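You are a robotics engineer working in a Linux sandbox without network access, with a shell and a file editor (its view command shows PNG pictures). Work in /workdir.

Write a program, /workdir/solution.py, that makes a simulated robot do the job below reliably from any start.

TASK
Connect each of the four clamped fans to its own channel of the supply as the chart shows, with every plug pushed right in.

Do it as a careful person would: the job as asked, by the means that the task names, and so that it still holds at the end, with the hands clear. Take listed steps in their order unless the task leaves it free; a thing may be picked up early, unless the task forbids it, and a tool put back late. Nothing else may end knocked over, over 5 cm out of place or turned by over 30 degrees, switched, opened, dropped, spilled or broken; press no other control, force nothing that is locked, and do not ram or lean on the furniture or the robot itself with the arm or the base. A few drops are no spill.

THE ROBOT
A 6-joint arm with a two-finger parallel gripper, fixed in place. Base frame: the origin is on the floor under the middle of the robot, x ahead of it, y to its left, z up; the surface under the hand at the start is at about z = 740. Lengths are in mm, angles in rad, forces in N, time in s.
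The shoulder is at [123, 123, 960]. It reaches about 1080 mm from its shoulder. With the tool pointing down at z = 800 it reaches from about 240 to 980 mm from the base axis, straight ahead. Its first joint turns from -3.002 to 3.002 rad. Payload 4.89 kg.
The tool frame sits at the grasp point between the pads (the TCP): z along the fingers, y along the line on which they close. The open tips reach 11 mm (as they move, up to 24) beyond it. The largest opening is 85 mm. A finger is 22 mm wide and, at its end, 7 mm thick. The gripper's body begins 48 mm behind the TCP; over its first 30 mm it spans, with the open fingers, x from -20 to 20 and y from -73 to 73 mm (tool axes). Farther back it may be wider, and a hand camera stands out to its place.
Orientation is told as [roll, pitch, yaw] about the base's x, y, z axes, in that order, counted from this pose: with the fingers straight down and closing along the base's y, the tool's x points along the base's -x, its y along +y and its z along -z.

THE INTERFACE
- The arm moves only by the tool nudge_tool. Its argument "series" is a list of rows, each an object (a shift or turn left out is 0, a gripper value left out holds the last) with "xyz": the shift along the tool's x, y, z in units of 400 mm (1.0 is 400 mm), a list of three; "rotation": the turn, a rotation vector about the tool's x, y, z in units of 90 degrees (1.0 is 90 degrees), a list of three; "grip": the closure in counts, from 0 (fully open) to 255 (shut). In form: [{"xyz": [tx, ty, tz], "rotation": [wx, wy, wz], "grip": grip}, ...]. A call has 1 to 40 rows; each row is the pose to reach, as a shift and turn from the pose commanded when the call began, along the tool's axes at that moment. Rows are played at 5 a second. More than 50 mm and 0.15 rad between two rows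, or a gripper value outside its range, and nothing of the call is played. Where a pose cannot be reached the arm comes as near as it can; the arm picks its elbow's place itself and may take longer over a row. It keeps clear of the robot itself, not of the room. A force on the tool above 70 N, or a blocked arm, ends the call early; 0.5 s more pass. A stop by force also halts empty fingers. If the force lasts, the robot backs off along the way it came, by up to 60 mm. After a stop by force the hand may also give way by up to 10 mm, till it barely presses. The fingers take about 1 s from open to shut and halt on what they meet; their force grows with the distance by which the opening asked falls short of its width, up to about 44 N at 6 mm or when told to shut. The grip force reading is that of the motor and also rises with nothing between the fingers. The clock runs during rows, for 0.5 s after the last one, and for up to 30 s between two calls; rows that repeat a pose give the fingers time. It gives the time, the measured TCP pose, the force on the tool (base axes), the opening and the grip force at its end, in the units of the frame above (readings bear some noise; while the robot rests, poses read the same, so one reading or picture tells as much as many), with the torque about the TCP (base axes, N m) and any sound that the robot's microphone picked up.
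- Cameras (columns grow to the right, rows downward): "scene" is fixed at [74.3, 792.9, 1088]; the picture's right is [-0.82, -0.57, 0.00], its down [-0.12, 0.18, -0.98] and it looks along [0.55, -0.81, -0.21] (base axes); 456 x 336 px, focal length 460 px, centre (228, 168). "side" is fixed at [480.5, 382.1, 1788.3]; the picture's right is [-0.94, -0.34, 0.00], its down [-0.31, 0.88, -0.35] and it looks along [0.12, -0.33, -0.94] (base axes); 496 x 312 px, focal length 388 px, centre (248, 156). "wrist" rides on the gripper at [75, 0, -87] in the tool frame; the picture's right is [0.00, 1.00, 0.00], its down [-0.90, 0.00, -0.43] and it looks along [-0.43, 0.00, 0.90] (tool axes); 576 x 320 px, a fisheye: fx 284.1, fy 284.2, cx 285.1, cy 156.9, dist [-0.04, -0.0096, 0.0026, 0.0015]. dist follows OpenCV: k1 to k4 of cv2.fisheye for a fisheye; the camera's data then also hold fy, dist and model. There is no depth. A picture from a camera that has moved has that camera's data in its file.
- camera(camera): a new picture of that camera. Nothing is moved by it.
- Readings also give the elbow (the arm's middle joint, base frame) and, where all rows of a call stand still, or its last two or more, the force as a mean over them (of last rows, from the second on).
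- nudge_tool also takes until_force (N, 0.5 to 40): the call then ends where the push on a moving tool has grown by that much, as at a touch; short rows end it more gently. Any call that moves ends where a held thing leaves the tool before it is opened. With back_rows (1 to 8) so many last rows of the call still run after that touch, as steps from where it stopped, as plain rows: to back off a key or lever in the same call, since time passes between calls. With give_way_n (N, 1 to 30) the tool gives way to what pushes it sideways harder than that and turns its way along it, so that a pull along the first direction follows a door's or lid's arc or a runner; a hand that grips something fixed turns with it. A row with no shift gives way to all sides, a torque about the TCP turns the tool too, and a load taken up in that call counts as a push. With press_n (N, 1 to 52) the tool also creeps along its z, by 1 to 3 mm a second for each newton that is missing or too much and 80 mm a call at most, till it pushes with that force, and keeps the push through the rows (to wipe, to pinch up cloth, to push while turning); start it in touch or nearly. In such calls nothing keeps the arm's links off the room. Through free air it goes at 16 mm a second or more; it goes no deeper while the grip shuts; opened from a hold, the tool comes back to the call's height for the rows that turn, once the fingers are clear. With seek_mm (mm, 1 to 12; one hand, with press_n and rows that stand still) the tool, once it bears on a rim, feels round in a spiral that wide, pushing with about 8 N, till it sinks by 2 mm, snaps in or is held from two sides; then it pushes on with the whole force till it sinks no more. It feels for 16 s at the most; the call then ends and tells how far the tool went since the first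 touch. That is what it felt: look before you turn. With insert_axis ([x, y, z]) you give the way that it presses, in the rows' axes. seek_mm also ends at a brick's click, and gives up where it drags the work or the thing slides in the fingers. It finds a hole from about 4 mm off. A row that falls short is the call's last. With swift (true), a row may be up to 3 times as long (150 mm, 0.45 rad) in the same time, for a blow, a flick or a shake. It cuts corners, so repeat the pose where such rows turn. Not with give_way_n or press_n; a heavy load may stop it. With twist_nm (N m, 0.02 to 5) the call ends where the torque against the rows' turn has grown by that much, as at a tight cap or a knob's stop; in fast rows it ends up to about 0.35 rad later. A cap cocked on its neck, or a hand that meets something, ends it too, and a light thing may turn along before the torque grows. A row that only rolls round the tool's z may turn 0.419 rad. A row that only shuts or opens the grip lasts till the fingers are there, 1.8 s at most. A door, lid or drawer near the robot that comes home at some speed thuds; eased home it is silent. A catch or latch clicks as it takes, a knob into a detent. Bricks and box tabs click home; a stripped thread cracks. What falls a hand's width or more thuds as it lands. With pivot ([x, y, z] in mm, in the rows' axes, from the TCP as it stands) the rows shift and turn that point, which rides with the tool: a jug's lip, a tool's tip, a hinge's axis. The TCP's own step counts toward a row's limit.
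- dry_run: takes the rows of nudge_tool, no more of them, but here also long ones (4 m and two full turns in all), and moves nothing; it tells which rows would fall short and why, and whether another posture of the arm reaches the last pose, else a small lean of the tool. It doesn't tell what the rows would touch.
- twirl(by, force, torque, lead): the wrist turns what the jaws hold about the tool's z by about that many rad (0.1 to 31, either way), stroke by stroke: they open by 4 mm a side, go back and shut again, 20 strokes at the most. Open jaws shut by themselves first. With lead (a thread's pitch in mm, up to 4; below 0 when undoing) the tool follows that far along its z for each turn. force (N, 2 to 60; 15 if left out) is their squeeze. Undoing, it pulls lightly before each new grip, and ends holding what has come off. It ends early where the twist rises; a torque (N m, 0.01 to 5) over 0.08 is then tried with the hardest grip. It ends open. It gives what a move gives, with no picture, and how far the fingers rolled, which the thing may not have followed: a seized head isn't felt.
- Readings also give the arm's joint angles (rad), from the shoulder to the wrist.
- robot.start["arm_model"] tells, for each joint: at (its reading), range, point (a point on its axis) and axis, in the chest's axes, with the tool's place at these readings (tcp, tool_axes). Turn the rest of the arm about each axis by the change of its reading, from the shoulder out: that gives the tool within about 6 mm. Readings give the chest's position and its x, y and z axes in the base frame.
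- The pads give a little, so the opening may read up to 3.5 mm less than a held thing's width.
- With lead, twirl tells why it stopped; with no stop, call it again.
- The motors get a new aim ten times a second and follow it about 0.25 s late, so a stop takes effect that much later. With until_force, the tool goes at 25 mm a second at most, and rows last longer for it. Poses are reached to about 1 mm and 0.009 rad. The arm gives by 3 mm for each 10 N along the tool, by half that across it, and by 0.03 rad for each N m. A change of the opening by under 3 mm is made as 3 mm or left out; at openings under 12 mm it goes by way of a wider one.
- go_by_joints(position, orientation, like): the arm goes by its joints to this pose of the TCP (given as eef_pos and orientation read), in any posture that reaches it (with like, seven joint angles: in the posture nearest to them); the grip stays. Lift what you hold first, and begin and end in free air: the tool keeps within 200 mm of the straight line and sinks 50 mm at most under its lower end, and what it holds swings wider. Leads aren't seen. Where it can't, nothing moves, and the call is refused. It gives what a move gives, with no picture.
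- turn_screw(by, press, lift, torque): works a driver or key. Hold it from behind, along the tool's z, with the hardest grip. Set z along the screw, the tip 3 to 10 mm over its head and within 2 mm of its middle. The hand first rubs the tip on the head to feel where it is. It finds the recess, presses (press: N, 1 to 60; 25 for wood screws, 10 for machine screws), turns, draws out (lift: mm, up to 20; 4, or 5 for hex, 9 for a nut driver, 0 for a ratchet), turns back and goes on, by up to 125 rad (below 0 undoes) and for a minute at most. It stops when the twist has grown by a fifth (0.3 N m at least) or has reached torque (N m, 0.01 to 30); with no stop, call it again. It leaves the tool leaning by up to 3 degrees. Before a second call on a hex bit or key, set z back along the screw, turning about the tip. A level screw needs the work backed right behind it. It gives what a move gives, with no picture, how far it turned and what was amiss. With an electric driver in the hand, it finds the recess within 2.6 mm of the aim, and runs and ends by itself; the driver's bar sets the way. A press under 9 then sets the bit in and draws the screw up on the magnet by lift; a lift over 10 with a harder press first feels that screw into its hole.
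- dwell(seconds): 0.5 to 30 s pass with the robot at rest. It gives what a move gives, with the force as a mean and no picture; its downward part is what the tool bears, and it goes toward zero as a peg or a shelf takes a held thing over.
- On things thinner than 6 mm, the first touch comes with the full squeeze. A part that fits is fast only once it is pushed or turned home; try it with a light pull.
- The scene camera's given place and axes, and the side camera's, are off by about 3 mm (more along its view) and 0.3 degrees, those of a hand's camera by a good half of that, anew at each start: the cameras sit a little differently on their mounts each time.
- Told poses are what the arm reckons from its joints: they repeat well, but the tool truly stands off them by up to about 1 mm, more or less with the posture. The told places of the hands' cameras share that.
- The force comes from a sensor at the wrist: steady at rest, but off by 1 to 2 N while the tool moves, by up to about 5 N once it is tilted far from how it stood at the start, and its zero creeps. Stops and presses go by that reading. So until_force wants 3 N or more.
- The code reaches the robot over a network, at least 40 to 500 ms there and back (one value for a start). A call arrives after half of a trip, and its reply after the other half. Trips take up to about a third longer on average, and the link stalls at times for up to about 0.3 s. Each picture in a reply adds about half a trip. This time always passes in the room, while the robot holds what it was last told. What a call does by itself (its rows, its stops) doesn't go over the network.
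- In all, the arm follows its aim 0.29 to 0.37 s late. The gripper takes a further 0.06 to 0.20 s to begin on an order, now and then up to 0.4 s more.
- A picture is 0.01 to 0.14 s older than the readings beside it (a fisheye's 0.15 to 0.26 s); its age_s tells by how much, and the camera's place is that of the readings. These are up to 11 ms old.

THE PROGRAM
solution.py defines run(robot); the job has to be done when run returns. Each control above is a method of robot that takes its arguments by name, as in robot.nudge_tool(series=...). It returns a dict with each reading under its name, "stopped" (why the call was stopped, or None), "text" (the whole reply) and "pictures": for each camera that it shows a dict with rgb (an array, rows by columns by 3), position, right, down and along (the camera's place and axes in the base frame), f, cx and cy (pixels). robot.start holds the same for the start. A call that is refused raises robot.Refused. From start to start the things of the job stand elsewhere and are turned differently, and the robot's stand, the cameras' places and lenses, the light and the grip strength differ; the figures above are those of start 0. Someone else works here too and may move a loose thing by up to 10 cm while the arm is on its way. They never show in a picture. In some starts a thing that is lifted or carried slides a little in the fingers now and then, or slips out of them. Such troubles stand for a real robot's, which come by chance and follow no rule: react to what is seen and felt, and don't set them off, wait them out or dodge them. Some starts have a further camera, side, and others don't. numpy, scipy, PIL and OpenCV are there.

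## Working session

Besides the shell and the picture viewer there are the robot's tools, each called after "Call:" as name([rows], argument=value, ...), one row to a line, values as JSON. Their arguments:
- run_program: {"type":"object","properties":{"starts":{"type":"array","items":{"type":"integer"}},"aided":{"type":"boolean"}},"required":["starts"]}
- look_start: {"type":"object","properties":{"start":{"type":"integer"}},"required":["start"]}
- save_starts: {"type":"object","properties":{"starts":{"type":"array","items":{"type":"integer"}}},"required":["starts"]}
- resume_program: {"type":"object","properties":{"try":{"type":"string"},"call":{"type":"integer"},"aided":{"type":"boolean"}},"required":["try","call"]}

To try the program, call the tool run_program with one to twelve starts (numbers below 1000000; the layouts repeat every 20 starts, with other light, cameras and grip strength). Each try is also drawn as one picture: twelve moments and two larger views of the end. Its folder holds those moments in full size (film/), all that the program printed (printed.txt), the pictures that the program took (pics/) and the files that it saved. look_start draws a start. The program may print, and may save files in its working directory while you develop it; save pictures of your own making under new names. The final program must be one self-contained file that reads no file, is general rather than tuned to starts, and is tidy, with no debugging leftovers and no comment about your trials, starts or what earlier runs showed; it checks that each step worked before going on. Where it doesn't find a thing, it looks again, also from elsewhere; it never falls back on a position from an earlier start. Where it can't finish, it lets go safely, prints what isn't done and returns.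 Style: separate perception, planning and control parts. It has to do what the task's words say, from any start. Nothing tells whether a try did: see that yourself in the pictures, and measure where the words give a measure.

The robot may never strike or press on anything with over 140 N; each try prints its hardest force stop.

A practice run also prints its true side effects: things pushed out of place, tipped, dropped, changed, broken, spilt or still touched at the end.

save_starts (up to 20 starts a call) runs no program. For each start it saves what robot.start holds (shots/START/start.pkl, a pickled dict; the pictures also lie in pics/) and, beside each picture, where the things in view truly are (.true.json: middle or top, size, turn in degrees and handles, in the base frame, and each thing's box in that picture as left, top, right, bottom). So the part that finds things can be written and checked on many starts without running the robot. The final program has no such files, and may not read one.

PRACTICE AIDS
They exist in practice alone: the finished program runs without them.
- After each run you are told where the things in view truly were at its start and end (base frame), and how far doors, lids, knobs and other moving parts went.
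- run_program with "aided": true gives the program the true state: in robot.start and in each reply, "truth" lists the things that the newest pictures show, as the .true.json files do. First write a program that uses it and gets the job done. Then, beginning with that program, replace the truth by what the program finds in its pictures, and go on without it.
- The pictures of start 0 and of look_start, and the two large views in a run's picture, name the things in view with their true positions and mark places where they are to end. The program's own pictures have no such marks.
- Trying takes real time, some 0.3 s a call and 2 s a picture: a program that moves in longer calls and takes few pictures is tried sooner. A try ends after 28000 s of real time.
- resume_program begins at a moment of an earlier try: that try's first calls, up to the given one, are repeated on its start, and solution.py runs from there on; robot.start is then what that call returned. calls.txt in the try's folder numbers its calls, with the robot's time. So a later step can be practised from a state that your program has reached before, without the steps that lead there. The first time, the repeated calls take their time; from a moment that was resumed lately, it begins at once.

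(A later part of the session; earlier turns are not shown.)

```bash
cd /workdir && sed -n 860,1337p solution.py
```

```text
            position = self.aim + line * (line @ (self.position - self.aim))
        self.aim, self.aim_axes = position, axes
        if stopped or np.linalg.norm(self.force) < 4:
            self._catch_up(0.0 if stopped else np.interp(np.linalg.norm(shift), [4, 8, 30], [0, 0.5, 1]))
        return not stopped

    def _catch_up(self, share):
        """Moves the reckoned pose toward the measured one, so that the next move makes up the error."""
        error = self.position - self.aim
        self.aim = self.aim + error * (1.0 if np.linalg.norm(error) > 2.5 else share)
        if Rotation.from_matrix(self.axes.T @ self.aim_axes).magnitude() > 0.025:
            self.aim_axes = self.axes

    def shift(self, by, **options):
        return self.move(self.aim + by, **options)

    def set_gap(self, gap):
        self.move(self.aim, gap=gap, settle=2)


# --------------------------------------------------------------------------------------
# Control: the job
# --------------------------------------------------------------------------------------

LOOKOUTS = ((720, 0, 1100), (650, 200, 1150), (650, -200, 1150), (850, 0, 1150), (520, 0, 1150))
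# Places to look from, in the rig's frame: x, y, z of the tool, its yaw and its lean.
CHART_LOOK = (-40, 0, 260, 0.0, 0.9)
SOCKET_LOOKS = ((-50, 0, 150, 0.0, 0.6), (-50, 212, 130, 0.0, 0.6), (-10, 100, 160, -0.4, 0.3),
                (-10, -100, 160, 0.4, 0.3), (-50, -212, 130, 0.0, 0.6))
TABLE_LOOKS = ((-45, -170, 300, 0.0, -0.25), (-255, -170, 343, 0.0, -0.05),
               (-255, 170, 343, 0.0, -0.05), (-45, 170, 300, 0.0, -0.25))
OTHER_ANGLES = ((0, 0, 0), (-15, 40, 25), (10, -45, 15), (-30, -15, 40))

CARRY_HEIGHT, CLEAR_HEIGHT = 68.0, 104.0
CORD_PULL, TOUCH_FORCE, SNAG_FORCE, PUSH_FORCE = 1.7, 4.0, 4.5, 26.0
# What is tried in turn when a tip meets the rim (to the left, up) and when it jams in the socket.
AIM_OFFSETS = ((0, 0), (0, 0), (0, 1.6), (0, -1.6), (1.5, 0), (-1.5, 0))
LEAN_OFFSETS = (0.0, 0.08, -0.08)
CLEARLY_SEEN = 0.85
MOST_ROUNDS = 32


class Unfinished(Exception):
    """The job can't go on."""


@dataclass(frozen=True)
class Hold:
    """How a plug sits in the fingers: its tip and the line it may be off along, in the tool's frame."""
    tip: np.ndarray
    sight: np.ndarray

    def shifted(self, by, direction):
        """The hold with the tip moved along the line of sight, by so much in a direction."""
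        return replace(self, tip=self.tip + self.sight * by / (self.sight @ direction))


def as_loose(end):
    """A lead's end as a loose plug; one that has left its socket is expected right under it."""
    return end if isinstance(end, Plug) else Plug(end.kind, -25.0, end.y, 0.0)


class Job:
    """Keeps track of the leads' ends and plugs them in one by one."""

    def __init__(self, robot):
        self.arm = Arm(robot)
        self.rig = self.chart = self.scene = None
        self.leads, self.unseen, self.doubted = [], set(), set()
        self.misses = collections.Counter()
        self.table_level, self.midline = FINGER_TIP, 0.0
        self.rolls = itertools.cycle((0.75, 0.75, -0.75, -0.75))

    def work(self):
        self.read_rig()
        self.sort_leads()
        self.feel_table()
        pressed = set()
        for _ in range(MOST_ROUNDS):
            pops = self.arm.pops
            if any(isinstance(end, Plug) for end in self.ends):
                self.connect_one()
                pressed.clear()
            elif unpressed := sorted(set(self.ends) - pressed, key=lambda socket: -socket.y):
                pressed.update(socket for socket in unpressed if self.press_home(socket))
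                self.rise()
            else:
                return
            self.survey()
            if self.arm.pops > pops:
                pressed.clear()
        raise Unfinished("too many attempts")

    @property
    def ends(self):
        return list(itertools.chain(*self.leads))

    def open_fans(self):
        return [fan.name for fan in FANS if [(self.chart or {}).get(fan), fan] not in self.leads]

    # ---- moving in the rig's frame ----

    def go(self, pose, height, roll=0.0, **options):
        """Takes the fingers to a pose, with their tips at a height over the table."""
        axes = tool_axes(self.rig.yaw + pose.yaw, roll=roll)
        tips = self.rig.to_base(pose.point(up=height))
        return self.arm.move(tips - self.table_level * axes[:, 2], axes, **options)

    @property
    def place(self):
        """The fingertips' place in the rig's frame."""
        return self.rig.from_base(self.arm.position) - self.table_level * UP

    def rise(self, height=CLEAR_HEIGHT):
        """Lifts the hand. A taut cord that comes up with a finger is given slack, so that it drops."""
        if self.place[2] > height - 3:
            return
        self.arm.shift((height - self.place[2]) * UP, step=25, settle=3)
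        for _ in range(3):
            pull = (self.arm.force - self.arm.idle_force) * [1, 1, 0]
            if np.linalg.norm(pull) < CORD_PULL:
                return
            self.arm.shift(25 * pull / np.linalg.norm(pull), step=5, settle=3, until_force=2 * SNAG_FORCE)

    def carry(self, pose):
        """Lifts what is held over the cords and takes it to a pose; tells whether it came freely."""
        lift = CARRY_HEIGHT - self.place[2]
        return (lift < 30 or self.arm.shift(lift * UP, step=10, until_force=SNAG_FORCE)) \
            and self.slide(pose, CARRY_HEIGHT, step=10)

    def look_from(self, looks, offset):
        views, forces = [], []
        for x, y, z, yaw, lean in looks:
            position = self.rig.to_base(np.add([x, y, z], offset))
            self.arm.move(position, tool_axes(self.rig.yaw + yaw, lean), gap=WIDE_OPEN)
            views.append(self.arm.look())
            forces.append(self.arm.force)
        self.arm.idle_force = np.mean(forces, axis=0)
        return views

    # ---- finding out how things stand ----

    def read_rig(self):
        """Finds the supply, measures the sockets and reads the chart."""
        for lookout, offset in zip(LOOKOUTS, itertools.cycle(OTHER_ANGLES)):
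            self.arm.move(lookout, tool_axes(0, 0.35), gap=WIDE_OPEN)
            self.rig = find_supply(self.arm.look())
            if self.rig is None:
                continue
            chart_view, *socket_views = self.look_from((CHART_LOOK,) + SOCKET_LOOKS, offset)
            fit = fit_rig(socket_views, self.rig)
            if fit is not None:
                self.rig, self.arm.mount = fit
                chart_view.remount(self.arm.mount)
                self.chart = read_chart(chart_view, socket_views[0], self.rig)
                if self.chart is not None:
                    return
        raise Unfinished("the supply, the fans or the chart could not be made out")

    def sort_leads(self):
        """Finds the plugs and which two belong to each lead."""
        for offset in OTHER_ANGLES:
            self.scene = Scene(self.look_from(TABLE_LOOKS, offset), self.rig)
            self.leads = find_leads(self.scene) or []
            if self.leads:
                return
        raise Unfinished("the four leads could not be made out")

    def feel_table(self):
        """Touches a bare spot with shut fingers, to learn their height and their line in the picture."""
        x, y, _ = plan_free_spot(self.scene, -140 * X_AXIS)
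        spot = Plug(SMALL, x, y, 0.0)
        self.go(spot, 40, gap=SHUT)
        self.go(spot, 8, step=5, until_force=TOUCH_FORCE)
        midline = find_midline(self.arm.look(), self.arm.position, self.arm.axes)
        self.midline = float(np.clip(midline, -3, 3))
        if not self.go(spot, -5, step=1.5, until_force=TOUCH_FORCE) and abs(self.place[2]) < 2.5:
            self.table_level += self.place[2]
        self.rise()

    def survey(self):
        """Looks over the table and brings the ends of the leads up to date."""
        for offset in OTHER_ANGLES:
            self.scene = Scene(self.look_from(TABLE_LOOKS, offset), self.rig)
            self.unseen = set()
            for side, kind in enumerate((WIDE, SMALL)):
                loose = [lead for lead in self.leads
                         if isinstance(lead[side], Plug) or not self.scene.holds_plug(lead[side])]
                if not loose:
                    continue
                known = [as_loose(lead[side]) for lead in loose]
                matched = match_plugs(known, find_all_plugs(self.scene, kind))
                self.doubted |= {(self.leads.index(loose[i]), side) for i in find_mixed_up(known, matched)}
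                for lead, plug in zip(loose, matched):
                    was_loose = isinstance(lead[side], Plug)
                    if plug is not None and (was_loose or plug.score > CLEARLY_SEEN):
                        lead[side] = plug
                    elif was_loose:
                        self.unseen.add(lead[side])
            if not self.unseen:
                return
        if all(isinstance(end, Socket) or end in self.unseen for end in self.ends):
            raise Unfinished("a plug is nowhere to be seen")

    # ---- one plug ----

    def connect_one(self):
        """Takes the plug that should go next and plugs it in, or else brings it to a better place."""
        handicaps = {plug: (0.5 * plan_approach(self.scene, plug, self.ends).cost
                            + 0.15 * self.misses[index, side] + 9 * ((index, side) in self.doubted))
                     for index, lead in enumerate(self.leads) for side, plug in enumerate(lead)
                     if isinstance(plug, Plug) and plug not in self.unseen}
        index, side, socket = plan_next(self.leads, self.chart, handicaps)
        lead, misses = self.leads[index], self.misses[index, side]
        self.misses[index, side] += 1
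        plug, other = self.look_closely(lead[side]), lead[1 - side]
        if plug is None:
            if misses % 2 == 0:
                return
            plug = lead[side]
        approach = plan_approach(self.scene, plug, self.ends)
        cramped, cluttered = bump_risk(grasp_pose(plug), self.ends) > 0.6, approach.cost > 0.2
        if cramped and misses % 3 != 2 or misses % 4 == (1 if cluttered else 3):
            lead[side] = self.haul(plug, other)
        elif (grip_height := self.take(plug, approach, high=misses % 2 == 1)) is not None:
            if not self.holds(plug.kind):
                lead[side] = self.put_aside(plug.kind, other, next(self.rolls))
            elif len(rivals := self.rivals(index, side)) > 1:
                self.tell_apart(lead, rivals, side, socket)
            elif self.insert(socket, grip_height):
                lead[side] = socket
            else:
                lead[side] = self.put_aside(plug.kind, other)
        self.rise()

    def look_closely(self, plug):
        self.go(plug.moved(25), CLEAR_HEIGHT, gap=SHUT)
        view = self.arm.look()
        self.scene = Scene(self.scene.views + [view], self.rig)
        return find_plug_again(Scene([view], self.rig), plug)

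    def holds(self, kind):
        return -1.5 < self.arm.gap - kind.width < 1.3

    def lower(self, pose, height):
        """Brings the fingers straight down, gently; tells whether they got about that low."""
        far = self.place[2] > height + 15
        if (not far or self.go(pose, height + 8, step=5, until_force=TOUCH_FORCE)) \
                and self.go(pose, height, step=2, until_force=TOUCH_FORCE):
            return True
        self.arm.shift(1.0 * UP)
        return self.place[2] < height + 4.5

    def slide(self, pose, height, step=4):
        """Moves the fingers along gently; tells whether nothing held them back."""
        return self.go(pose, height, step=step, until_force=SNAG_FORCE)

    def take(self, plug, approach, high):
        """Grips a plug by its sides; gives the fingertips' height as they shut, or None if it fails.

        high: the fingers open higher over the plug, and grip above cords that lie beside it.
        """
        kind, pose = plug.kind, grasp_pose(plug)
        opening = kind.width + 2 * SIDE_ROOM + 16 * abs(pose.yaw - plug.yaw)
        over, height = (kind.height + 9, 4.0) if high else (kind.height + 2, 1.0)
        self.go(approach.landing, CLEAR_HEIGHT - 10)
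        self.lower(approach.landing, over)
        if self.place[2] > over + 1.5:
            self.arm.shift(3 * UP)
        if self.place[2] > 30:
            return None
        if approach.landing != approach.entry and not self.slide(approach.entry, self.place[2]):
            return None
        if approach.entry == pose:
            self.arm.set_gap(opening)
            self.lower(pose, height)
        else:
            self.lower(approach.entry, height)
            self.arm.set_gap(opening)
            self.slide(pose, self.place[2])
        if self.place[2] > kind.height - 3.5 or np.linalg.norm((self.place - pose.point())[:2]) > 5:
            return None
        self.arm.set_gap(SHUT)
        on_its_side = abs(self.arm.gap - kind.height) < 1.3
        on_an_edge = high and abs(self.arm.gap - np.hypot(kind.width, kind.height)) < 1.5
        if not (self.holds(kind) or on_its_side or on_an_edge):
            self.arm.set_gap(opening)
            return None
        grip_height = self.place[2]
        if approach.retreat:
            self.slide(pose.moved(-approach.retreat), grip_height + 1.5, step=2)
        return grip_height

    def see_hold(self, kind, guess):
        """How the held plug sits, with its tip on the level of a guess; the guess if it isn't clear."""
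        view, position, axes = self.arm.look(), self.arm.position, self.arm.axes
        top = kind.tip_height / 2 * UP
        found = find_tip(view, position + axes @ guess + top, -axes[:, 0], kind)
        if found is None:
            return Hold(guess, X_AXIS)
        return Hold(axes.T @ (found - top - position), axes.T @ (found - view.origin) * [1, 0, 1])

    def bring_tip(self, hold, target, **options):
        """Moves the tool so that the held plug's tip comes to a point of the rig's frame."""
        return self.arm.move(self.rig.to_base(target) - self.arm.axes @ hold.tip, **options)

    def tip_depth(self, hold):
        return self.rig.from_base(self.arm.position + self.arm.axes @ hold.tip)[0]

    def insert(self, socket, grip_height):
        """Carries the plug just gripped to a socket and pushes it home; tells whether it went in."""
        kind = socket.kind
        reach = GRASP_BACK + kind.length / 2 + kind.tip_length
        level = self.table_level + grip_height - kind.height / 2
        hold = self.see_hold(kind, np.array([-reach, self.midline, level]))
        misses = jams = 0
        while misses < len(AIM_OFFSETS) and jams < len(LEAN_OFFSETS):
            if not self.carry(Plug(kind, -108.0, socket.y, 0.0)) or not self.holds(kind):
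                return False
            seen = self.see_hold(kind, hold.tip)
            hold = seen.shifted(hold.tip[0] - seen.tip[0], X_AXIS)
            pitch = 0.0
            if misses:
                hold, pitch = self.feel_hold(socket, hold)
            if not (-14 < hold.tip[2] - FINGER_TIP < 7 and -0.3 < pitch < 0.13):
                return False
            if misses:
                lean = max(LEAN_OFFSETS[jams] - pitch, -0.09)
                self.arm.move(self.arm.aim, tool_axes(self.rig.yaw, lean))
            depth = self.push_in(socket, hold, np.array([0.0, *AIM_OFFSETS[misses]]))
            if not self.holds(kind):
                return False
            if self.arm.heard("snap") or misses and depth > kind.tip_length - 2:
                self.let_go_seated(kind)
                return True
            if misses and depth > 2:
                jams += 1
            else:
                misses += 1
            self.arm.shift(-18 * heading(self.rig.yaw), step=5)
        return False

    def feel_hold(self, socket, hold):
        """Touches a socket's rim to learn where the tip really is; gives the plug's pitch, too."""
        rim = socket.spot + 4 * Y_AXIS
        self.bring_tip(hold, rim - 12 * X_AXIS, step=15, settle=2)
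        if not self.bring_tip(hold, rim + 9 * X_AXIS, step=1, until_force=TOUCH_FORCE):
            hold = hold.shifted(-self.tip_depth(hold), self.arm.axes.T @ heading(self.rig.yaw))
        self.arm.shift(-15 * heading(self.rig.yaw), step=5)
        tip, forward = self.arm.position + self.arm.axes @ hold.tip, -self.arm.axes[:, 0]
        pitch = find_pitch(self.arm.look(), tip, forward) if socket.kind is WIDE else 0.0
        return hold, pitch

    def push_in(self, socket, hold, offset):
        """Lines the tip up with a socket and pushes; gives how deep it went."""
        target = socket.spot + offset + 0.3 * UP
        self.bring_tip(hold, target - 15 * X_AXIS, step=15, settle=2)
        if self.holds(socket.kind):
            opening = find_opening(self.arm.look(), self.rig, socket.spot, socket.kind.opening, (3, 4))
            if opening is not None:
                target[1] = self.rig.from_base(opening)[1] + offset[1]
            self.bring_tip(hold, target - 5 * X_AXIS, step=4, until_force=TOUCH_FORCE)
            beyond = target + (socket.kind.tip_length + 10) * X_AXIS
            self.bring_tip(hold, beyond, step=1, until_force=PUSH_FORCE)
        return self.tip_depth(hold)

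    def let_go_seated(self, kind):
        self.arm.move(self.arm.position - 0.3 * heading(self.rig.yaw))
        self.arm.set_gap(kind.width + 10)

    def put_aside(self, kind, other, roll=0.0):
        """Lays what the fingers hold on a clear spot; gives the plug as it is then expected to lie.

        With a roll, a plug that was gripped on its side or edge is tipped so that it falls flat.
        """
        x, y, _ = self.place
        spot = Plug(kind, float(x), float(y), 0.0)
        if self.arm.gap > 1.5:
            x, y, _ = plan_free_spot(self.scene, self.place, other)
            spot = Plug(kind, float(x), float(y), 0.0)
            if not (self.carry(spot) and roll):
                self.lower(spot, 2.0)
            elif self.lower(spot, 17.0):
                self.go(spot, 17.0, roll, step=3)
        self.arm.set_gap(kind.width + 2 * SIDE_ROOM)
        return spot

    def haul(self, plug, other):
        """Draws a plug that the hand can't get at to a clear spot by its cord."""
        pose, hand = plan_pinch(self.scene, plug, self.ends)
        self.go(hand, CLEAR_HEIGHT - 10, gap=18)
        if not self.lower(hand, 0.3):
            return plug
        self.arm.set_gap(SHUT)
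        if self.arm.gap < 3 * CORD_RADIUS:
            x, y, _ = plan_free_spot(self.scene, plug.point() - 90 * X_AXIS, other)
            spot = replace(plug, x=float(x), y=float(y), yaw=0.0)
            end = spot.moved(-plug.distance(pose), turn=float(wrap(hand.yaw - pose.yaw)))
            if self.slide(replace(hand, x=hand.x - 45), 8) and self.carry(end):
                self.lower(end, 2.0)
                plug = spot
        self.arm.set_gap(18)
        return plug

    # ---- plugs that may have been mixed up ----

    def rivals(self, index, side):
        """The half connected leads that a plug may belong to, if that is in doubt."""
        if (index, side) not in self.doubted:
            return []
        return [lead for other, lead in enumerate(self.leads) if (other, side) in self.doubted
                and isinstance(lead[side], Plug) and isinstance(lead[1 - side], Socket)]

    def tell_apart(self, lead, rivals, side, goal):
        """Draws the held plug's cord taut: its other end sits in the socket a cord's length away."""
        anchors = np.array([rival[1 - side].tail for rival in rivals])
        x, y, _ = anchors.mean(axis=0)
        pose = Plug(goal.kind, x, y, np.copysign(2.1, goal.y - y)).moved(CORD_LENGTH - 130)
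        if self.carry(pose):
            taut = not self.go(pose.moved(260), CARRY_HEIGHT, step=2, until_force=3.0)
            tail = replace(pose, x=self.place[0], y=self.place[1]).moved(GRASP_BACK).tail + CARRY_HEIGHT * UP
            misfits = abs(np.linalg.norm(anchors - tail, axis=1) - TAUT_LENGTH)
            self.go(pose, CARRY_HEIGHT, step=10)
            if taut and misfits.min() < 14:
                owner = rivals[np.argmin(misfits)]
                lead[side] = owner[side]
                lead = owner
                self.doubted.remove((self.leads.index(owner), side))
        lead[side] = self.put_aside(goal.kind, lead[1 - side])

    # ---- the last check ----

    def grip_seated(self, socket):
        """Shuts the fingers where a seated plug should be; tells whether they could get there.

        If they land on a plug that sits askew, they open wider and stay above its neighbours.
        """
        kind = socket.kind
        pose = Plug(kind, -kind.length / 2 - GRASP_BACK - 1, socket.y - self.midline, 0.0)
        opening = kind.width + (12 if kind is WIDE else 24)
        for wider, depth in ((0, kind.height / 2), (9, 0.5)):
            self.rise(CLEAR_HEIGHT - 15)
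            self.go(pose, CLEAR_HEIGHT - 15, gap=opening + wider)
            self.lower(pose, kind.socket_z - depth)
            if self.place[2] < kind.socket_z + 1.5:
                self.arm.set_gap(SHUT)
                return True
        return False

    def press_home(self, socket):
        """Sets a seated plug straight and pushes it once more; tells whether it is right in."""
        if not self.grip_seated(socket):
            return False
        kind, home = socket.kind, False
        if self.holds(kind):
            home = not self.arm.shift(16 * heading(self.rig.yaw), step=1.5, until_force=PUSH_FORCE)
        elif self.arm.gap < kind.height:
            lead = next(lead for lead in self.leads if socket in lead)
            lead[lead.index(socket)] = as_loose(socket)
        self.let_go_seated(kind)
        return home

    def stand_clear(self):
        """Puts down whatever is held and lifts the hand away."""
        if self.scene is not None and self.place[2] < CLEAR_HEIGHT:
            if self.arm.grip == GRIP_COUNTS[0]:
                self.put_aside(WIDE, None)
            self.rise(2 * CLEAR_HEIGHT)


def run(robot):
    job = Job(robot)
    try:
        job.work()
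        print("All four fans are connected as the chart shows.")
    except (Unfinished, robot.Refused) as trouble:
        job.stand_clear()
        print(f"Not done: {trouble}. Not connected: {', '.join(job.open_fans()) or 'none'}.")
```

Call:
run_program(starts=[400,401,402,403,404])

```text
start 400: the program ran to its end; ended at 603 s after 315 calls; force stops 0; side effects: none; picture: runs/058_start400/film.png
truly, at the start (base frame, mm): charging lead middle [562.0, 312.0, 742.0]; wide plug middle [686.0, 295.0, 745.0], turned -78.0 degrees; small plug middle [669.0, 377.0, 744.0], turned -78.0 degrees; charging lead middle [571.0, 137.0, 742.0]; wide plug middle [683.0, 82.0, 745.0], turned -96.0 degrees; small plug middle [692.0, 166.0, 744.0], turned -96.0 degrees; charging lead middle [551.0, -41.0, 742.0]; wide plug middle [650.0, 36.0, 745.0], turned -72.0 degrees; small plug middle [676.0, -44.0, 744.0], turned -72.0 degrees; charging lead middle [471.0, -151.0, 742.0]; wide plug middle [584.0, -97.0, 745.0], turned -84.0 degrees; small plug middle [592.0, -180.0, 744.0], turned -84.0 degrees
truly, at the end (base frame, mm): charging lead middle [623.0, 186.0, 770.0]; wide plug middle [725.0, 68.0, 786.0], turned -90.0 degrees; small plug middle [725.0, 305.0, 794.0], turned -90.0 degrees; charging lead middle [612.0, 189.0, 764.0]; wide plug middle [725.0, 140.0, 786.0], turned -90.0 degrees; small plug middle [725.0, 220.0, 794.0], turned -90.0 degrees; charging lead middle [623.0, -8.0, 764.0]; wide plug middle [725.0, 104.0, 786.0], turned -90.0 degrees; small plug middle [725.0, -120.0, 794.0], turned -90.0 degrees; charging lead middle [619.0, -104.0, 765.0]; wide plug middle [725.0, -4.0, 786.0], turned -90.0 degrees;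 small plug middle [725.0, -205.0, 794.0], turned -90.0 degrees; channel chart middle [1021.0, 50.0, 873.0], turned -90.0 degrees
All four fans are connected as the chart shows.

start 401: the program ran to its end; ended at 561 s after 315 calls; force stops 0; side effects: none; picture: runs/058_start401/film.png
truly, at the start (base frame, mm): charging lead middle [526.0, 260.0, 742.0]; wide plug middle [624.0, 183.0, 745.0], turned -109.0 degrees; small plug middle [650.0, 262.0, 744.0], turned -109.0 degrees; charging lead middle [474.0, 94.0, 742.0]; wide plug middle [561.0, 5.0, 745.0], turned -116.0 degrees; small plug middle [598.0, 80.0, 744.0], turned -116.0 degrees; charging lead middle [503.0, -151.0, 742.0]; wide plug middle [601.0, -73.0, 745.0], turned -71.0 degrees; small plug middle [628.0, -153.0, 744.0], turned -71.0 degrees; charging lead middle [446.0, -290.0, 742.0]; wide plug middle [551.0, -222.0, 745.0], turned -77.0 degrees; small plug middle [569.0, -304.0, 744.0], turned -77.0 degrees
truly, at the end (base frame, mm): charging lead middle [574.0, 91.0, 768.0]; wide plug middle [675.0, -32.0, 786.0], turned -90.0 degrees; small plug middle [675.0, 205.0, 794.0], turned -90.0 degrees; charging lead middle [562.0, 88.0, 763.0]; wide plug middle [675.0, 40.0, 785.0], turned -90.0 degrees; small plug middle [675.0, 120.0, 794.0], turned -90.0 degrees; charging lead middle [573.0, -108.0, 764.0]; wide plug middle [675.0, 4.0, 785.0], turned -90.0 degrees; small plug middle [675.0, -220.0, 794.0], turned -90.0 degrees; charging lead middle [569.0, -204.0, 765.0]; wide plug middle [675.0, -104.0, 786.0], turned -90.0 degrees; small plug middle [675.0, -305.0, 794.0], turned -90.0 degrees; channel chart middle [971.0, -50.0, 873.0], turned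 -90.0 degrees
All four fans are connected as the chart shows.

start 402: the program ran to its end; ended at 581 s after 315 calls; force stops 0; side effects: none; picture: runs/058_start402/film.png
truly, at the start (base frame, mm): charging lead middle [522.0, 176.0, 742.0]; wide plug middle [644.0, 178.0, 745.0], turned -73.0 degrees; small plug middle [619.0, 258.0, 744.0], turned -73.0 degrees; charging lead middle [440.0, 150.0, 743.0]; wide plug middle [565.0, 127.0, 745.0], turned -82.0 degrees; small plug middle [547.0, 209.0, 745.0], turned -81.0 degrees; charging lead middle [490.0, 6.0, 742.0]; wide plug middle [597.0, 70.0, 745.0], turned -79.0 degrees; small plug middle [613.0, -13.0, 744.0], turned -79.0 degrees; charging lead middle [507.0, -177.0, 742.0]; wide plug middle [621.0, -127.0, 745.0], turned -87.0 degrees; small plug middle [626.0, -211.0, 744.0], turned -87.0 degrees
truly, at the end (base frame, mm): charging lead middle [562.0, 238.0, 763.0]; wide plug middle [675.0, 190.0, 786.0], turned -90.0 degrees; small plug middle [675.0, 270.0, 794.0], turned -90.0 degrees; charging lead middle [573.0, 238.0, 768.0]; wide plug middle [675.0, 118.0, 785.0], turned -90.0 degrees; small plug middle [675.0, 355.0, 794.0], turned -90.0 degrees; charging lead middle [572.0, 40.0, 765.0]; wide plug middle [675.0, 154.0, 786.0], turned -90.0 degrees; small plug middle [675.0, -70.0, 794.0], turned -90.0 degrees; charging lead middle [569.0, -54.0, 765.0]; wide plug middle [675.0, 46.0, 786.0], turned -90.0 degrees; small plug middle [675.0, -155.0, 794.0], turned -90.0 degrees; channel chart middle [971.0, 100.0, 873.0], turned -90.0 degrees
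All four fans are connected as the chart shows.

start 403: the program ran to its end; ended at 657 s after 316 calls; force stops 0; side effects: none; picture: runs/058_start403/film.png
truly, at the start (base frame, mm): charging lead middle [594.0, 244.0, 744.0]; wide plug middle [717.0, 227.0, 746.0], turned -78.0 degrees; small plug middle [701.0, 310.0, 744.0], turned -78.0 degrees; charging lead middle [611.0, 180.0, 742.0]; wide plug middle [703.0, 95.0, 745.0], turned -112.0 degrees; small plug middle [735.0, 172.0, 744.0], turned -110.0 degrees; charging lead middle [622.0, -69.0, 742.0]; wide plug middle [718.0, 11.0, 745.0], turned -70.0 degrees; small plug middle [746.0, -69.0, 744.0], turned -70.0 degrees; charging lead middle [620.0, -242.0, 742.0]; wide plug middle [701.0, -146.0, 745.0], turned -60.0 degrees; small plug middle [743.0, -219.0, 744.0], turned -60.0 degrees
truly, at the end (base frame, mm): charging lead middle [712.0, 172.0, 764.0]; wide plug middle [825.0, 140.0, 786.0], turned -90.0 degrees; small plug middle [825.0, 220.0, 794.0], turned -90.0 degrees; charging lead middle [725.0, 187.0, 765.0]; wide plug middle [825.0, 68.0, 786.0], turned -90.0 degrees; small plug middle [825.0, 305.0, 794.0], turned -90.0 degrees; charging lead middle [722.0, -10.0, 766.0]; wide plug middle [825.0, 104.0, 786.0], turned -90.0 degrees; small plug middle [825.0, -120.0, 794.0], turned -90.0 degrees; charging lead middle [719.0, -107.0, 765.0]; wide plug middle [825.0, -4.0, 786.0], turned -90.0 degrees; small plug middle [825.0, -205.0, 794.0], turned -90.0 degrees; channel chart middle [1123.0, 57.0, 873.0], turned -90.0 degrees
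All four fans are connected as the chart shows.

start 404: the program ran to its end; ended at 692 s after 317 calls; force stops 0; side effects: none; picture: runs/058_start404/film.png
truly, at the start (base frame, mm): charging lead middle [456.0, 167.0, 742.0]; wide plug middle [555.0, 91.0, 745.0], turned -107.0 degrees; small plug middle [580.0, 171.0, 744.0], turned -107.0 degrees; charging lead middle [564.0, 9.0, 743.0]; wide plug middle [658.0, -73.0, 745.0], turned -107.0 degrees; small plug middle [689.0, 5.0, 744.0], turned -110.0 degrees; charging lead middle [543.0, -75.0, 742.0]; wide plug middle [661.0, -33.0, 745.0], turned -90.0 degrees; small plug middle [660.0, -117.0, 744.0], turned -90.0 degrees; charging lead middle [562.0, -227.0, 742.0]; wide plug middle [687.0, -231.0, 745.0], turned -112.0 degrees; small plug middle [656.0, -309.0, 744.0], turned -112.0 degrees
truly, at the end (base frame, mm): charging lead middle [625.0, 138.0, 765.0]; wide plug middle [725.0, 18.0, 786.0], turned -90.0 degrees; small plug middle [725.0, 255.0, 794.0], turned -90.0 degrees; charging lead middle [612.0, 139.0, 766.0]; wide plug middle [725.0, 90.0, 786.0], turned -90.0 degrees; small plug middle [725.0, 170.0, 794.0], turned -90.0 degrees; charging lead middle [623.0, -56.0, 764.0]; wide plug middle [725.0, 54.0, 786.0], turned -90.0 degrees; small plug middle [725.0, -170.0, 794.0], turned -90.0 degrees; charging lead middle [619.0, -154.0, 765.0]; wide plug middle [725.0, -54.0, 786.0], turned -90.0 degrees; small plug middle [725.0, -255.0, 794.0], turned -90.0 degrees; channel chart middle [1021.0, 0.0, 873.0], turned -90.0 degrees
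All four fans are connected as the chart shows.
```

Call:
run_program(starts=[405,406,407,408,409])

```text
start 405: the program ran to its end; ended at 574 s after 317 calls; force stops 0; side effects: none; picture: runs/059_start405/film.png
truly, at the start (base frame, mm): charging lead middle [655.0, 208.0, 742.0]; wide plug middle [780.0, 210.0, 745.0], turned -69.0 degrees; small plug middle [750.0, 289.0, 744.0], turned -69.0 degrees; charging lead middle [623.0, 102.0, 742.0]; wide plug middle [744.0, 71.0, 745.0], turned -85.0 degrees; small plug middle [736.0, 154.0, 744.0], turned -85.0 degrees; charging lead middle [637.0, -65.0, 742.0]; wide plug middle [756.0, -27.0, 745.0], turned -92.0 degrees; small plug middle [753.0, -111.0, 744.0], turned -92.0 degrees; charging lead middle [567.0, -67.0, 743.0]; wide plug middle [691.0, -83.0, 745.0], turned -117.0 degrees; small plug middle [652.0, -158.0, 744.0], turned -117.0 degrees
truly, at the end (base frame, mm): charging lead middle [723.0, 137.0, 770.0]; wide plug middle [825.0, 18.0, 785.0], turned -90.0 degrees; small plug middle [825.0, 255.0, 794.0], turned -90.0 degrees; charging lead middle [713.0, 118.0, 764.0]; wide plug middle [825.0, 90.0, 786.0], turned -90.0 degrees; small plug middle [825.0, 170.0, 794.0], turned -90.0 degrees; charging lead middle [723.0, -56.0, 764.0]; wide plug middle [825.0, 54.0, 786.0], turned -90.0 degrees; small plug middle [825.0, -170.0, 794.0], turned -90.0 degrees; charging lead middle [719.0, -156.0, 765.0]; wide plug middle [825.0, -54.0, 786.0], turned -90.0 degrees; small plug middle [825.0, -255.0, 794.0], turned -90.0 degrees; channel chart middle [1121.0, 0.0, 873.0], turned -90.0 degrees
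All four fans are connected as the chart shows.

start 406: the program ran to its end; ended at 613 s after 317 calls; force stops 0; side effects: none; picture: runs/059_start406/film.png
truly, at the start (base frame, mm): charging lead middle [447.0, 109.0, 743.0]; wide plug middle [572.0, 111.0, 746.0], turned -69.0 degrees; small plug middle [541.0, 190.0, 744.0], turned -69.0 degrees; charging lead middle [520.0, 65.0, 742.0]; wide plug middle [604.0, -27.0, 745.0], turned -118.0 degrees; small plug middle [643.0, 47.0, 744.0], turned -118.0 degrees; charging lead middle [513.0, -119.0, 742.0]; wide plug middle [629.0, -74.0, 745.0], turned -88.0 degrees; small plug middle [631.0, -158.0, 744.0], turned -88.0 degrees; charging lead middle [511.0, -305.0, 742.0]; wide plug middle [584.0, -205.0, 745.0], turned -56.0 degrees; small plug middle [631.0, -274.0, 744.0], turned -56.0 degrees
truly, at the end (base frame, mm): charging lead middle [574.0, 88.0, 767.0]; wide plug middle [675.0, -32.0, 786.0], turned -90.0 degrees; small plug middle [675.0, 205.0, 794.0], turned -90.0 degrees; charging lead middle [569.0, 77.0, 758.0]; wide plug middle [675.0, 40.0, 786.0], turned -90.0 degrees; small plug middle [675.0, 120.0, 794.0], turned -90.0 degrees; charging lead middle [573.0, -107.0, 764.0]; wide plug middle [675.0, 4.0, 786.0], turned -90.0 degrees; small plug middle [675.0, -220.0, 794.0], turned -90.0 degrees; charging lead middle [569.0, -207.0, 765.0]; wide plug middle [675.0, -104.0, 786.0], turned -90.0 degrees; small plug middle [675.0, -305.0, 794.0], turned -90.0 degrees; channel chart middle [971.0, -50.0, 873.0], turned -90.0 degrees
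All four fans are connected as the chart shows.

start 407: the program ran to its end; ended at 755 s after 364 calls; force stops 0; side effects: none; picture: runs/059_start407/film.png
truly, at the start (base frame, mm): charging lead middle [596.0, 280.0, 742.0]; wide plug middle [663.0, 174.0, 745.0], turned -128.0 degrees; small plug middle [715.0, 241.0, 744.0], turned -128.0 degrees; charging lead middle [671.0, 136.0, 744.0]; wide plug middle [781.0, 82.0, 745.0], turned -95.0 degrees; small plug middle [789.0, 166.0, 744.0], turned -95.0 degrees; charging lead middle [660.0, 15.0, 742.0]; wide plug middle [782.0, -12.0, 745.0], turned -122.0 degrees; small plug middle [737.0, -83.0, 744.0], turned -122.0 degrees; charging lead middle [614.0, -189.0, 742.0]; wide plug middle [731.0, -145.0, 745.0], turned -89.0 degrees; small plug middle [732.0, -229.0, 744.0], turned -89.0 degrees
truly, at the end (base frame, mm): charging lead middle [726.0, 144.0, 769.0]; wide plug middle [825.0, 18.0, 786.0], turned -90.0 degrees; small plug middle [825.0, 255.0, 794.0], turned -90.0 degrees; charging lead middle [715.0, 133.0, 768.0]; wide plug middle [825.0, 90.0, 786.0], turned -90.0 degrees; small plug middle [825.0, 170.0, 794.0], turned -90.0 degrees; charging lead middle [723.0, -58.0, 764.0]; wide plug middle [825.0, 54.0, 786.0], turned -90.0 degrees; small plug middle [825.0, -170.0, 794.0], turned -90.0 degrees; charging lead middle [719.0, -154.0, 765.0]; wide plug middle [825.0, -54.0, 786.0], turned -90.0 degrees; small plug middle [825.0, -255.0, 794.0], turned -90.0 degrees; channel chart middle [1121.0, 0.0, 873.0], turned -90.0 degrees
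All four fans are connected as the chart shows.

start 408: the program ran to its end; ended at 646 s after 329 calls; force stops 0; side effects: none; picture: runs/059_start408/film.png
truly, at the start (base frame, mm): charging lead middle [535.0, 227.0, 742.0]; wide plug middle [619.0, 135.0, 745.0], turned -118.0 degrees; small plug middle [658.0, 209.0, 744.0], turned -118.0 degrees; charging lead middle [579.0, 7.0, 742.0]; wide plug middle [705.0, 2.0, 745.0], turned -78.0 degrees; small plug middle [678.0, 81.0, 744.0], turned -70.0 degrees; charging lead middle [545.0, -57.0, 744.0]; wide plug middle [670.0, -65.0, 745.0], turned -114.0 degrees; small plug middle [637.0, -141.0, 744.0], turned -115.0 degrees; charging lead middle [580.0, -273.0, 742.0]; wide plug middle [705.0, -279.0, 745.0], turned -113.0 degrees; small plug middle [672.0, -357.0, 744.0], turned -113.0 degrees
truly, at the end (base frame, mm): charging lead middle [673.0, 86.0, 770.0]; wide plug middle [775.0, -32.0, 786.0], turned -90.0 degrees; small plug middle [775.0, 205.0, 794.0], turned -90.0 degrees; charging lead middle [663.0, 87.0, 764.0]; wide plug middle [775.0, 40.0, 786.0], turned -90.0 degrees; small plug middle [775.0, 120.0, 794.0], turned -90.0 degrees; charging lead middle [673.0, -110.0, 765.0]; wide plug middle [775.0, 4.0, 786.0], turned -90.0 degrees; small plug middle [775.0, -220.0, 794.0], turned -90.0 degrees; charging lead middle [669.0, -204.0, 765.0]; wide plug middle [775.0, -104.0, 786.0], turned -90.0 degrees; small plug middle [775.0, -305.0, 794.0], turned -90.0 degrees; channel chart middle [1071.0, -50.0, 873.0], turned -90.0 degrees
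All four fans are connected as the chart shows.

start 409: the program ran to its end; ended at 644 s after 315 calls; force stops 0; side effects: none; picture: runs/059_start409/film.png
truly, at the start (base frame, mm): charging lead middle [704.0, 167.0, 742.0]; wide plug middle [824.0, 132.0, 745.0], turned -86.0 degrees; small plug middle [818.0, 216.0, 744.0], turned -86.0 degrees; charging lead middle [700.0, 57.0, 742.0]; wide plug middle [783.0, -36.0, 745.0], turned -119.0 degrees; small plug middle [823.0, 38.0, 744.0], turned -119.0 degrees; charging lead middle [660.0, -244.0, 742.0]; wide plug middle [755.0, -162.0, 745.0], turned -55.0 degrees; small plug middle [781.0, -239.0, 744.0], turned -75.0 degrees; charging lead middle [716.0, -340.0, 742.0]; wide plug middle [837.0, -306.0, 745.0], turned -93.0 degrees; small plug middle [828.0, -389.0, 744.0], turned -96.0 degrees
truly, at the end (base frame, mm): charging lead middle [773.0, 36.0, 769.0]; wide plug middle [875.0, -82.0, 786.0], turned -90.0 degrees; small plug middle [875.0, 155.0, 794.0], turned -90.0 degrees; charging lead middle [762.0, 38.0, 764.0]; wide plug middle [875.0, -10.0, 786.0], turned -90.0 degrees; small plug middle [875.0, 70.0, 794.0], turned -90.0 degrees; charging lead middle [772.0, -157.0, 765.0]; wide plug middle [875.0, -46.0, 786.0], turned -90.0 degrees; small plug middle [875.0, -270.0, 794.0], turned -90.0 degrees; charging lead middle [769.0, -254.0, 765.0]; wide plug middle [875.0, -154.0, 786.0], turned -90.0 degrees; small plug middle [875.0, -355.0, 794.0], turned -90.0 degrees; channel chart middle [1173.0, -106.0, 873.0], turned -90.0 degrees
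All four fans are connected as the chart shows.
```

Call:
run_program(starts=[410,411,412,413,414])

```text
start 410: the program ran to its end; ended at 590 s after 316 calls; force stops 0; side effects: none; picture: runs/060_start410/film.png
truly, at the start (base frame, mm): charging lead middle [629.0, 237.0, 742.0]; wide plug middle [741.0, 182.0, 745.0], turned -96.0 degrees; small plug middle [750.0, 266.0, 744.0], turned -96.0 degrees; charging lead middle [591.0, 84.0, 744.0]; wide plug middle [715.0, 62.0, 746.0], turned -80.0 degrees; small plug middle [699.0, 145.0, 744.0], turned -79.0 degrees; charging lead middle [617.0, 35.0, 742.0]; wide plug middle [734.0, -4.0, 745.0], turned -125.0 degrees; small plug middle [684.0, -71.0, 744.0], turned -125.0 degrees; charging lead middle [569.0, -159.0, 742.0]; wide plug middle [692.0, -138.0, 745.0], turned -100.0 degrees; small plug middle [677.0, -221.0, 744.0], turned -100.0 degrees
truly, at the end (base frame, mm): charging lead middle [673.0, 138.0, 770.0]; wide plug middle [775.0, 18.0, 786.0], turned -90.0 degrees; small plug middle [775.0, 255.0, 794.0], turned -90.0 degrees; charging lead middle [663.0, 117.0, 764.0]; wide plug middle [775.0, 90.0, 786.0], turned -90.0 degrees; small plug middle [775.0, 170.0, 794.0], turned -90.0 degrees; charging lead middle [673.0, -59.0, 764.0]; wide plug middle [775.0, 54.0, 786.0], turned -90.0 degrees; small plug middle [775.0, -170.0, 794.0], turned -90.0 degrees; charging lead middle [669.0, -159.0, 764.0]; wide plug middle [775.0, -54.0, 786.0], turned -90.0 degrees; small plug middle [775.0, -255.0, 794.0], turned -90.0 degrees; channel chart middle [1071.0, 0.0, 873.0], turned -90.0 degrees
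All four fans are connected as the chart shows.

start 411: the program ran to its end; ended at 592 s after 315 calls; force stops 0; side effects: none; picture: runs/060_start411/film.png
truly, at the start (base frame, mm): charging lead middle [719.0, 222.0, 742.0]; wide plug middle [816.0, 143.0, 745.0], turned -109.0 degrees; small plug middle [843.0, 222.0, 744.0], turned -109.0 degrees; charging lead middle [714.0, -8.0, 742.0]; wide plug middle [839.0, -7.0, 745.0], turned -70.0 degrees; small plug middle [810.0, 71.0, 744.0], turned -70.0 degrees; charging lead middle [718.0, -155.0, 742.0]; wide plug middle [835.0, -112.0, 745.0], turned -89.0 degrees; small plug middle [836.0, -196.0, 744.0], turned -89.0 degrees; charging lead middle [668.0, -356.0, 742.0]; wide plug middle [752.0, -264.0, 745.0], turned -62.0 degrees; small plug middle [791.0, -339.0, 744.0], turned -62.0 degrees
truly, at the end (base frame, mm): charging lead middle [773.0, 88.0, 769.0]; wide plug middle [875.0, -32.0, 786.0], turned -90.0 degrees; small plug middle [875.0, 205.0, 794.0], turned -90.0 degrees; charging lead middle [763.0, 66.0, 764.0]; wide plug middle [875.0, 40.0, 786.0], turned -90.0 degrees; small plug middle [875.0, 120.0, 794.0], turned -90.0 degrees; charging lead middle [772.0, -109.0, 766.0]; wide plug middle [875.0, 4.0, 786.0], turned -90.0 degrees; small plug middle [875.0, -220.0, 794.0], turned -90.0 degrees; charging lead middle [769.0, -204.0, 765.0]; wide plug middle [875.0, -104.0, 786.0], turned -90.0 degrees; small plug middle [875.0, -305.0, 794.0], turned -90.0 degrees; channel chart middle [1171.0, -50.0, 873.0], turned -90.0 degrees
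All four fans are connected as the chart shows.

start 412: the program ran to its end; ended at 609 s after 317 calls; force stops 0; side effects: none; picture: runs/060_start412/film.png
truly, at the start (base frame, mm): charging lead middle [526.0, 17.0, 744.0]; wide plug middle [648.0, 32.0, 746.0], turned -61.0 degrees; small plug middle [612.0, 109.0, 744.0], turned -63.0 degrees; charging lead middle [617.0, 15.0, 745.0]; wide plug middle [742.0, 13.0, 745.0], turned -73.0 degrees; small plug middle [714.0, 93.0, 744.0], turned -71.0 degrees; charging lead middle [609.0, -62.0, 745.0]; wide plug middle [731.0, -88.0, 745.0], turned -120.0 degrees; small plug middle [686.0, -158.0, 744.0], turned -123.0 degrees; charging lead middle [506.0, -232.0, 742.0]; wide plug middle [592.0, -141.0, 745.0], turned -63.0 degrees; small plug middle [630.0, -216.0, 744.0], turned -63.0 degrees
truly, at the end (base frame, mm): charging lead middle [676.0, 38.0, 767.0]; wide plug middle [775.0, 40.0, 786.0], turned -90.0 degrees; small plug middle [775.0, 120.0, 794.0], turned -90.0 degrees; charging lead middle [676.0, 83.0, 764.0]; wide plug middle [775.0, -32.0, 786.0], turned -90.0 degrees; small plug middle [775.0, 205.0, 794.0], turned -90.0 degrees; charging lead middle [673.0, -104.0, 765.0]; wide plug middle [775.0, 4.0, 786.0], turned -90.0 degrees; small plug middle [775.0, -220.0, 794.0], turned -90.0 degrees; charging lead middle [669.0, -207.0, 765.0]; wide plug middle [775.0, -104.0, 786.0], turned -90.0 degrees; small plug middle [775.0, -305.0, 794.0], turned -90.0 degrees; channel chart middle [1071.0, -50.0, 873.0], turned -90.0 degrees
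All four fans are connected as the chart shows.

start 413: the program ran to its end; ended at 628 s after 317 calls; force stops 0; side effects: none; picture: runs/060_start413/film.png
truly, at the start (base frame, mm): charging lead middle [605.0, 332.0, 742.0]; wide plug middle [676.0, 229.0, 745.0], turned -125.0 degrees; small plug middle [725.0, 298.0, 744.0], turned -126.0 degrees; charging lead middle [667.0, 103.0, 742.0]; wide plug middle [789.0, 73.0, 745.0], turned -84.0 degrees; small plug middle [780.0, 157.0, 744.0], turned -84.0 degrees; charging lead middle [665.0, -45.0, 742.0]; wide plug middle [767.0, 27.0, 745.0], turned -74.0 degrees; small plug middle [790.0, -54.0, 744.0], turned -74.0 degrees; charging lead middle [573.0, -72.0, 743.0]; wide plug middle [694.0, -102.0, 746.0], turned -124.0 degrees; small plug middle [647.0, -173.0, 744.0], turned -123.0 degrees
truly, at the end (base frame, mm): charging lead middle [723.0, 188.0, 770.0]; wide plug middle [825.0, 68.0, 786.0], turned -90.0 degrees; small plug middle [825.0, 305.0, 794.0], turned -90.0 degrees; charging lead middle [712.0, 173.0, 764.0]; wide plug middle [825.0, 140.0, 786.0], turned -90.0 degrees; small plug middle [825.0, 220.0, 794.0], turned -90.0 degrees; charging lead middle [723.0, -7.0, 764.0]; wide plug middle [825.0, 104.0, 786.0], turned -90.0 degrees; small plug middle [825.0, -120.0, 794.0], turned -90.0 degrees; charging lead middle [719.0, -107.0, 765.0]; wide plug middle [825.0, -4.0, 785.0], turned -90.0 degrees; small plug middle [825.0, -205.0, 794.0], turned -90.0 degrees; channel chart middle [1121.0, 68.0, 873.0], turned -90.0 degrees
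All four fans are connected as the chart shows.

start 414: the program ran to its end; ended at 638 s after 317 calls; force stops 0; side effects: none; picture: runs/060_start414/film.png
truly, at the start (base frame, mm): charging lead middle [616.0, 324.0, 742.0]; wide plug middle [722.0, 258.0, 745.0], turned -102.0 degrees; small plug middle [740.0, 341.0, 744.0], turned -102.0 degrees; charging lead middle [646.0, 145.0, 742.0]; wide plug middle [768.0, 121.0, 745.0], turned -81.0 degrees; small plug middle [755.0, 204.0, 744.0], turned -81.0 degrees; charging lead middle [636.0, -28.0, 742.0]; wide plug middle [727.0, 58.0, 745.0], turned -66.0 degrees; small plug middle [761.0, -19.0, 744.0], turned -66.0 degrees; charging lead middle [640.0, -207.0, 742.0]; wide plug middle [736.0, -128.0, 745.0], turned -70.0 degrees; small plug middle [765.0, -207.0, 744.0], turned -70.0 degrees
truly, at the end (base frame, mm): charging lead middle [725.0, 238.0, 766.0]; wide plug middle [825.0, 118.0, 786.0], turned -90.0 degrees; small plug middle [825.0, 355.0, 794.0], turned -90.0 degrees; charging lead middle [712.0, 228.0, 765.0]; wide plug middle [825.0, 190.0, 786.0], turned -90.0 degrees; small plug middle [825.0, 270.0, 794.0], turned -90.0 degrees; charging lead middle [723.0, 40.0, 764.0]; wide plug middle [825.0, 154.0, 786.0], turned -90.0 degrees; small plug middle [825.0, -70.0, 794.0], turned -90.0 degrees; charging lead middle [719.0, -54.0, 765.0]; wide plug middle [825.0, 46.0, 786.0], turned -90.0 degrees; small plug middle [825.0, -155.0, 794.0], turned -90.0 degrees; channel chart middle [1121.0, 100.0, 873.0], turned -90.0 degrees
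All four fans are connected as the chart shows.
```

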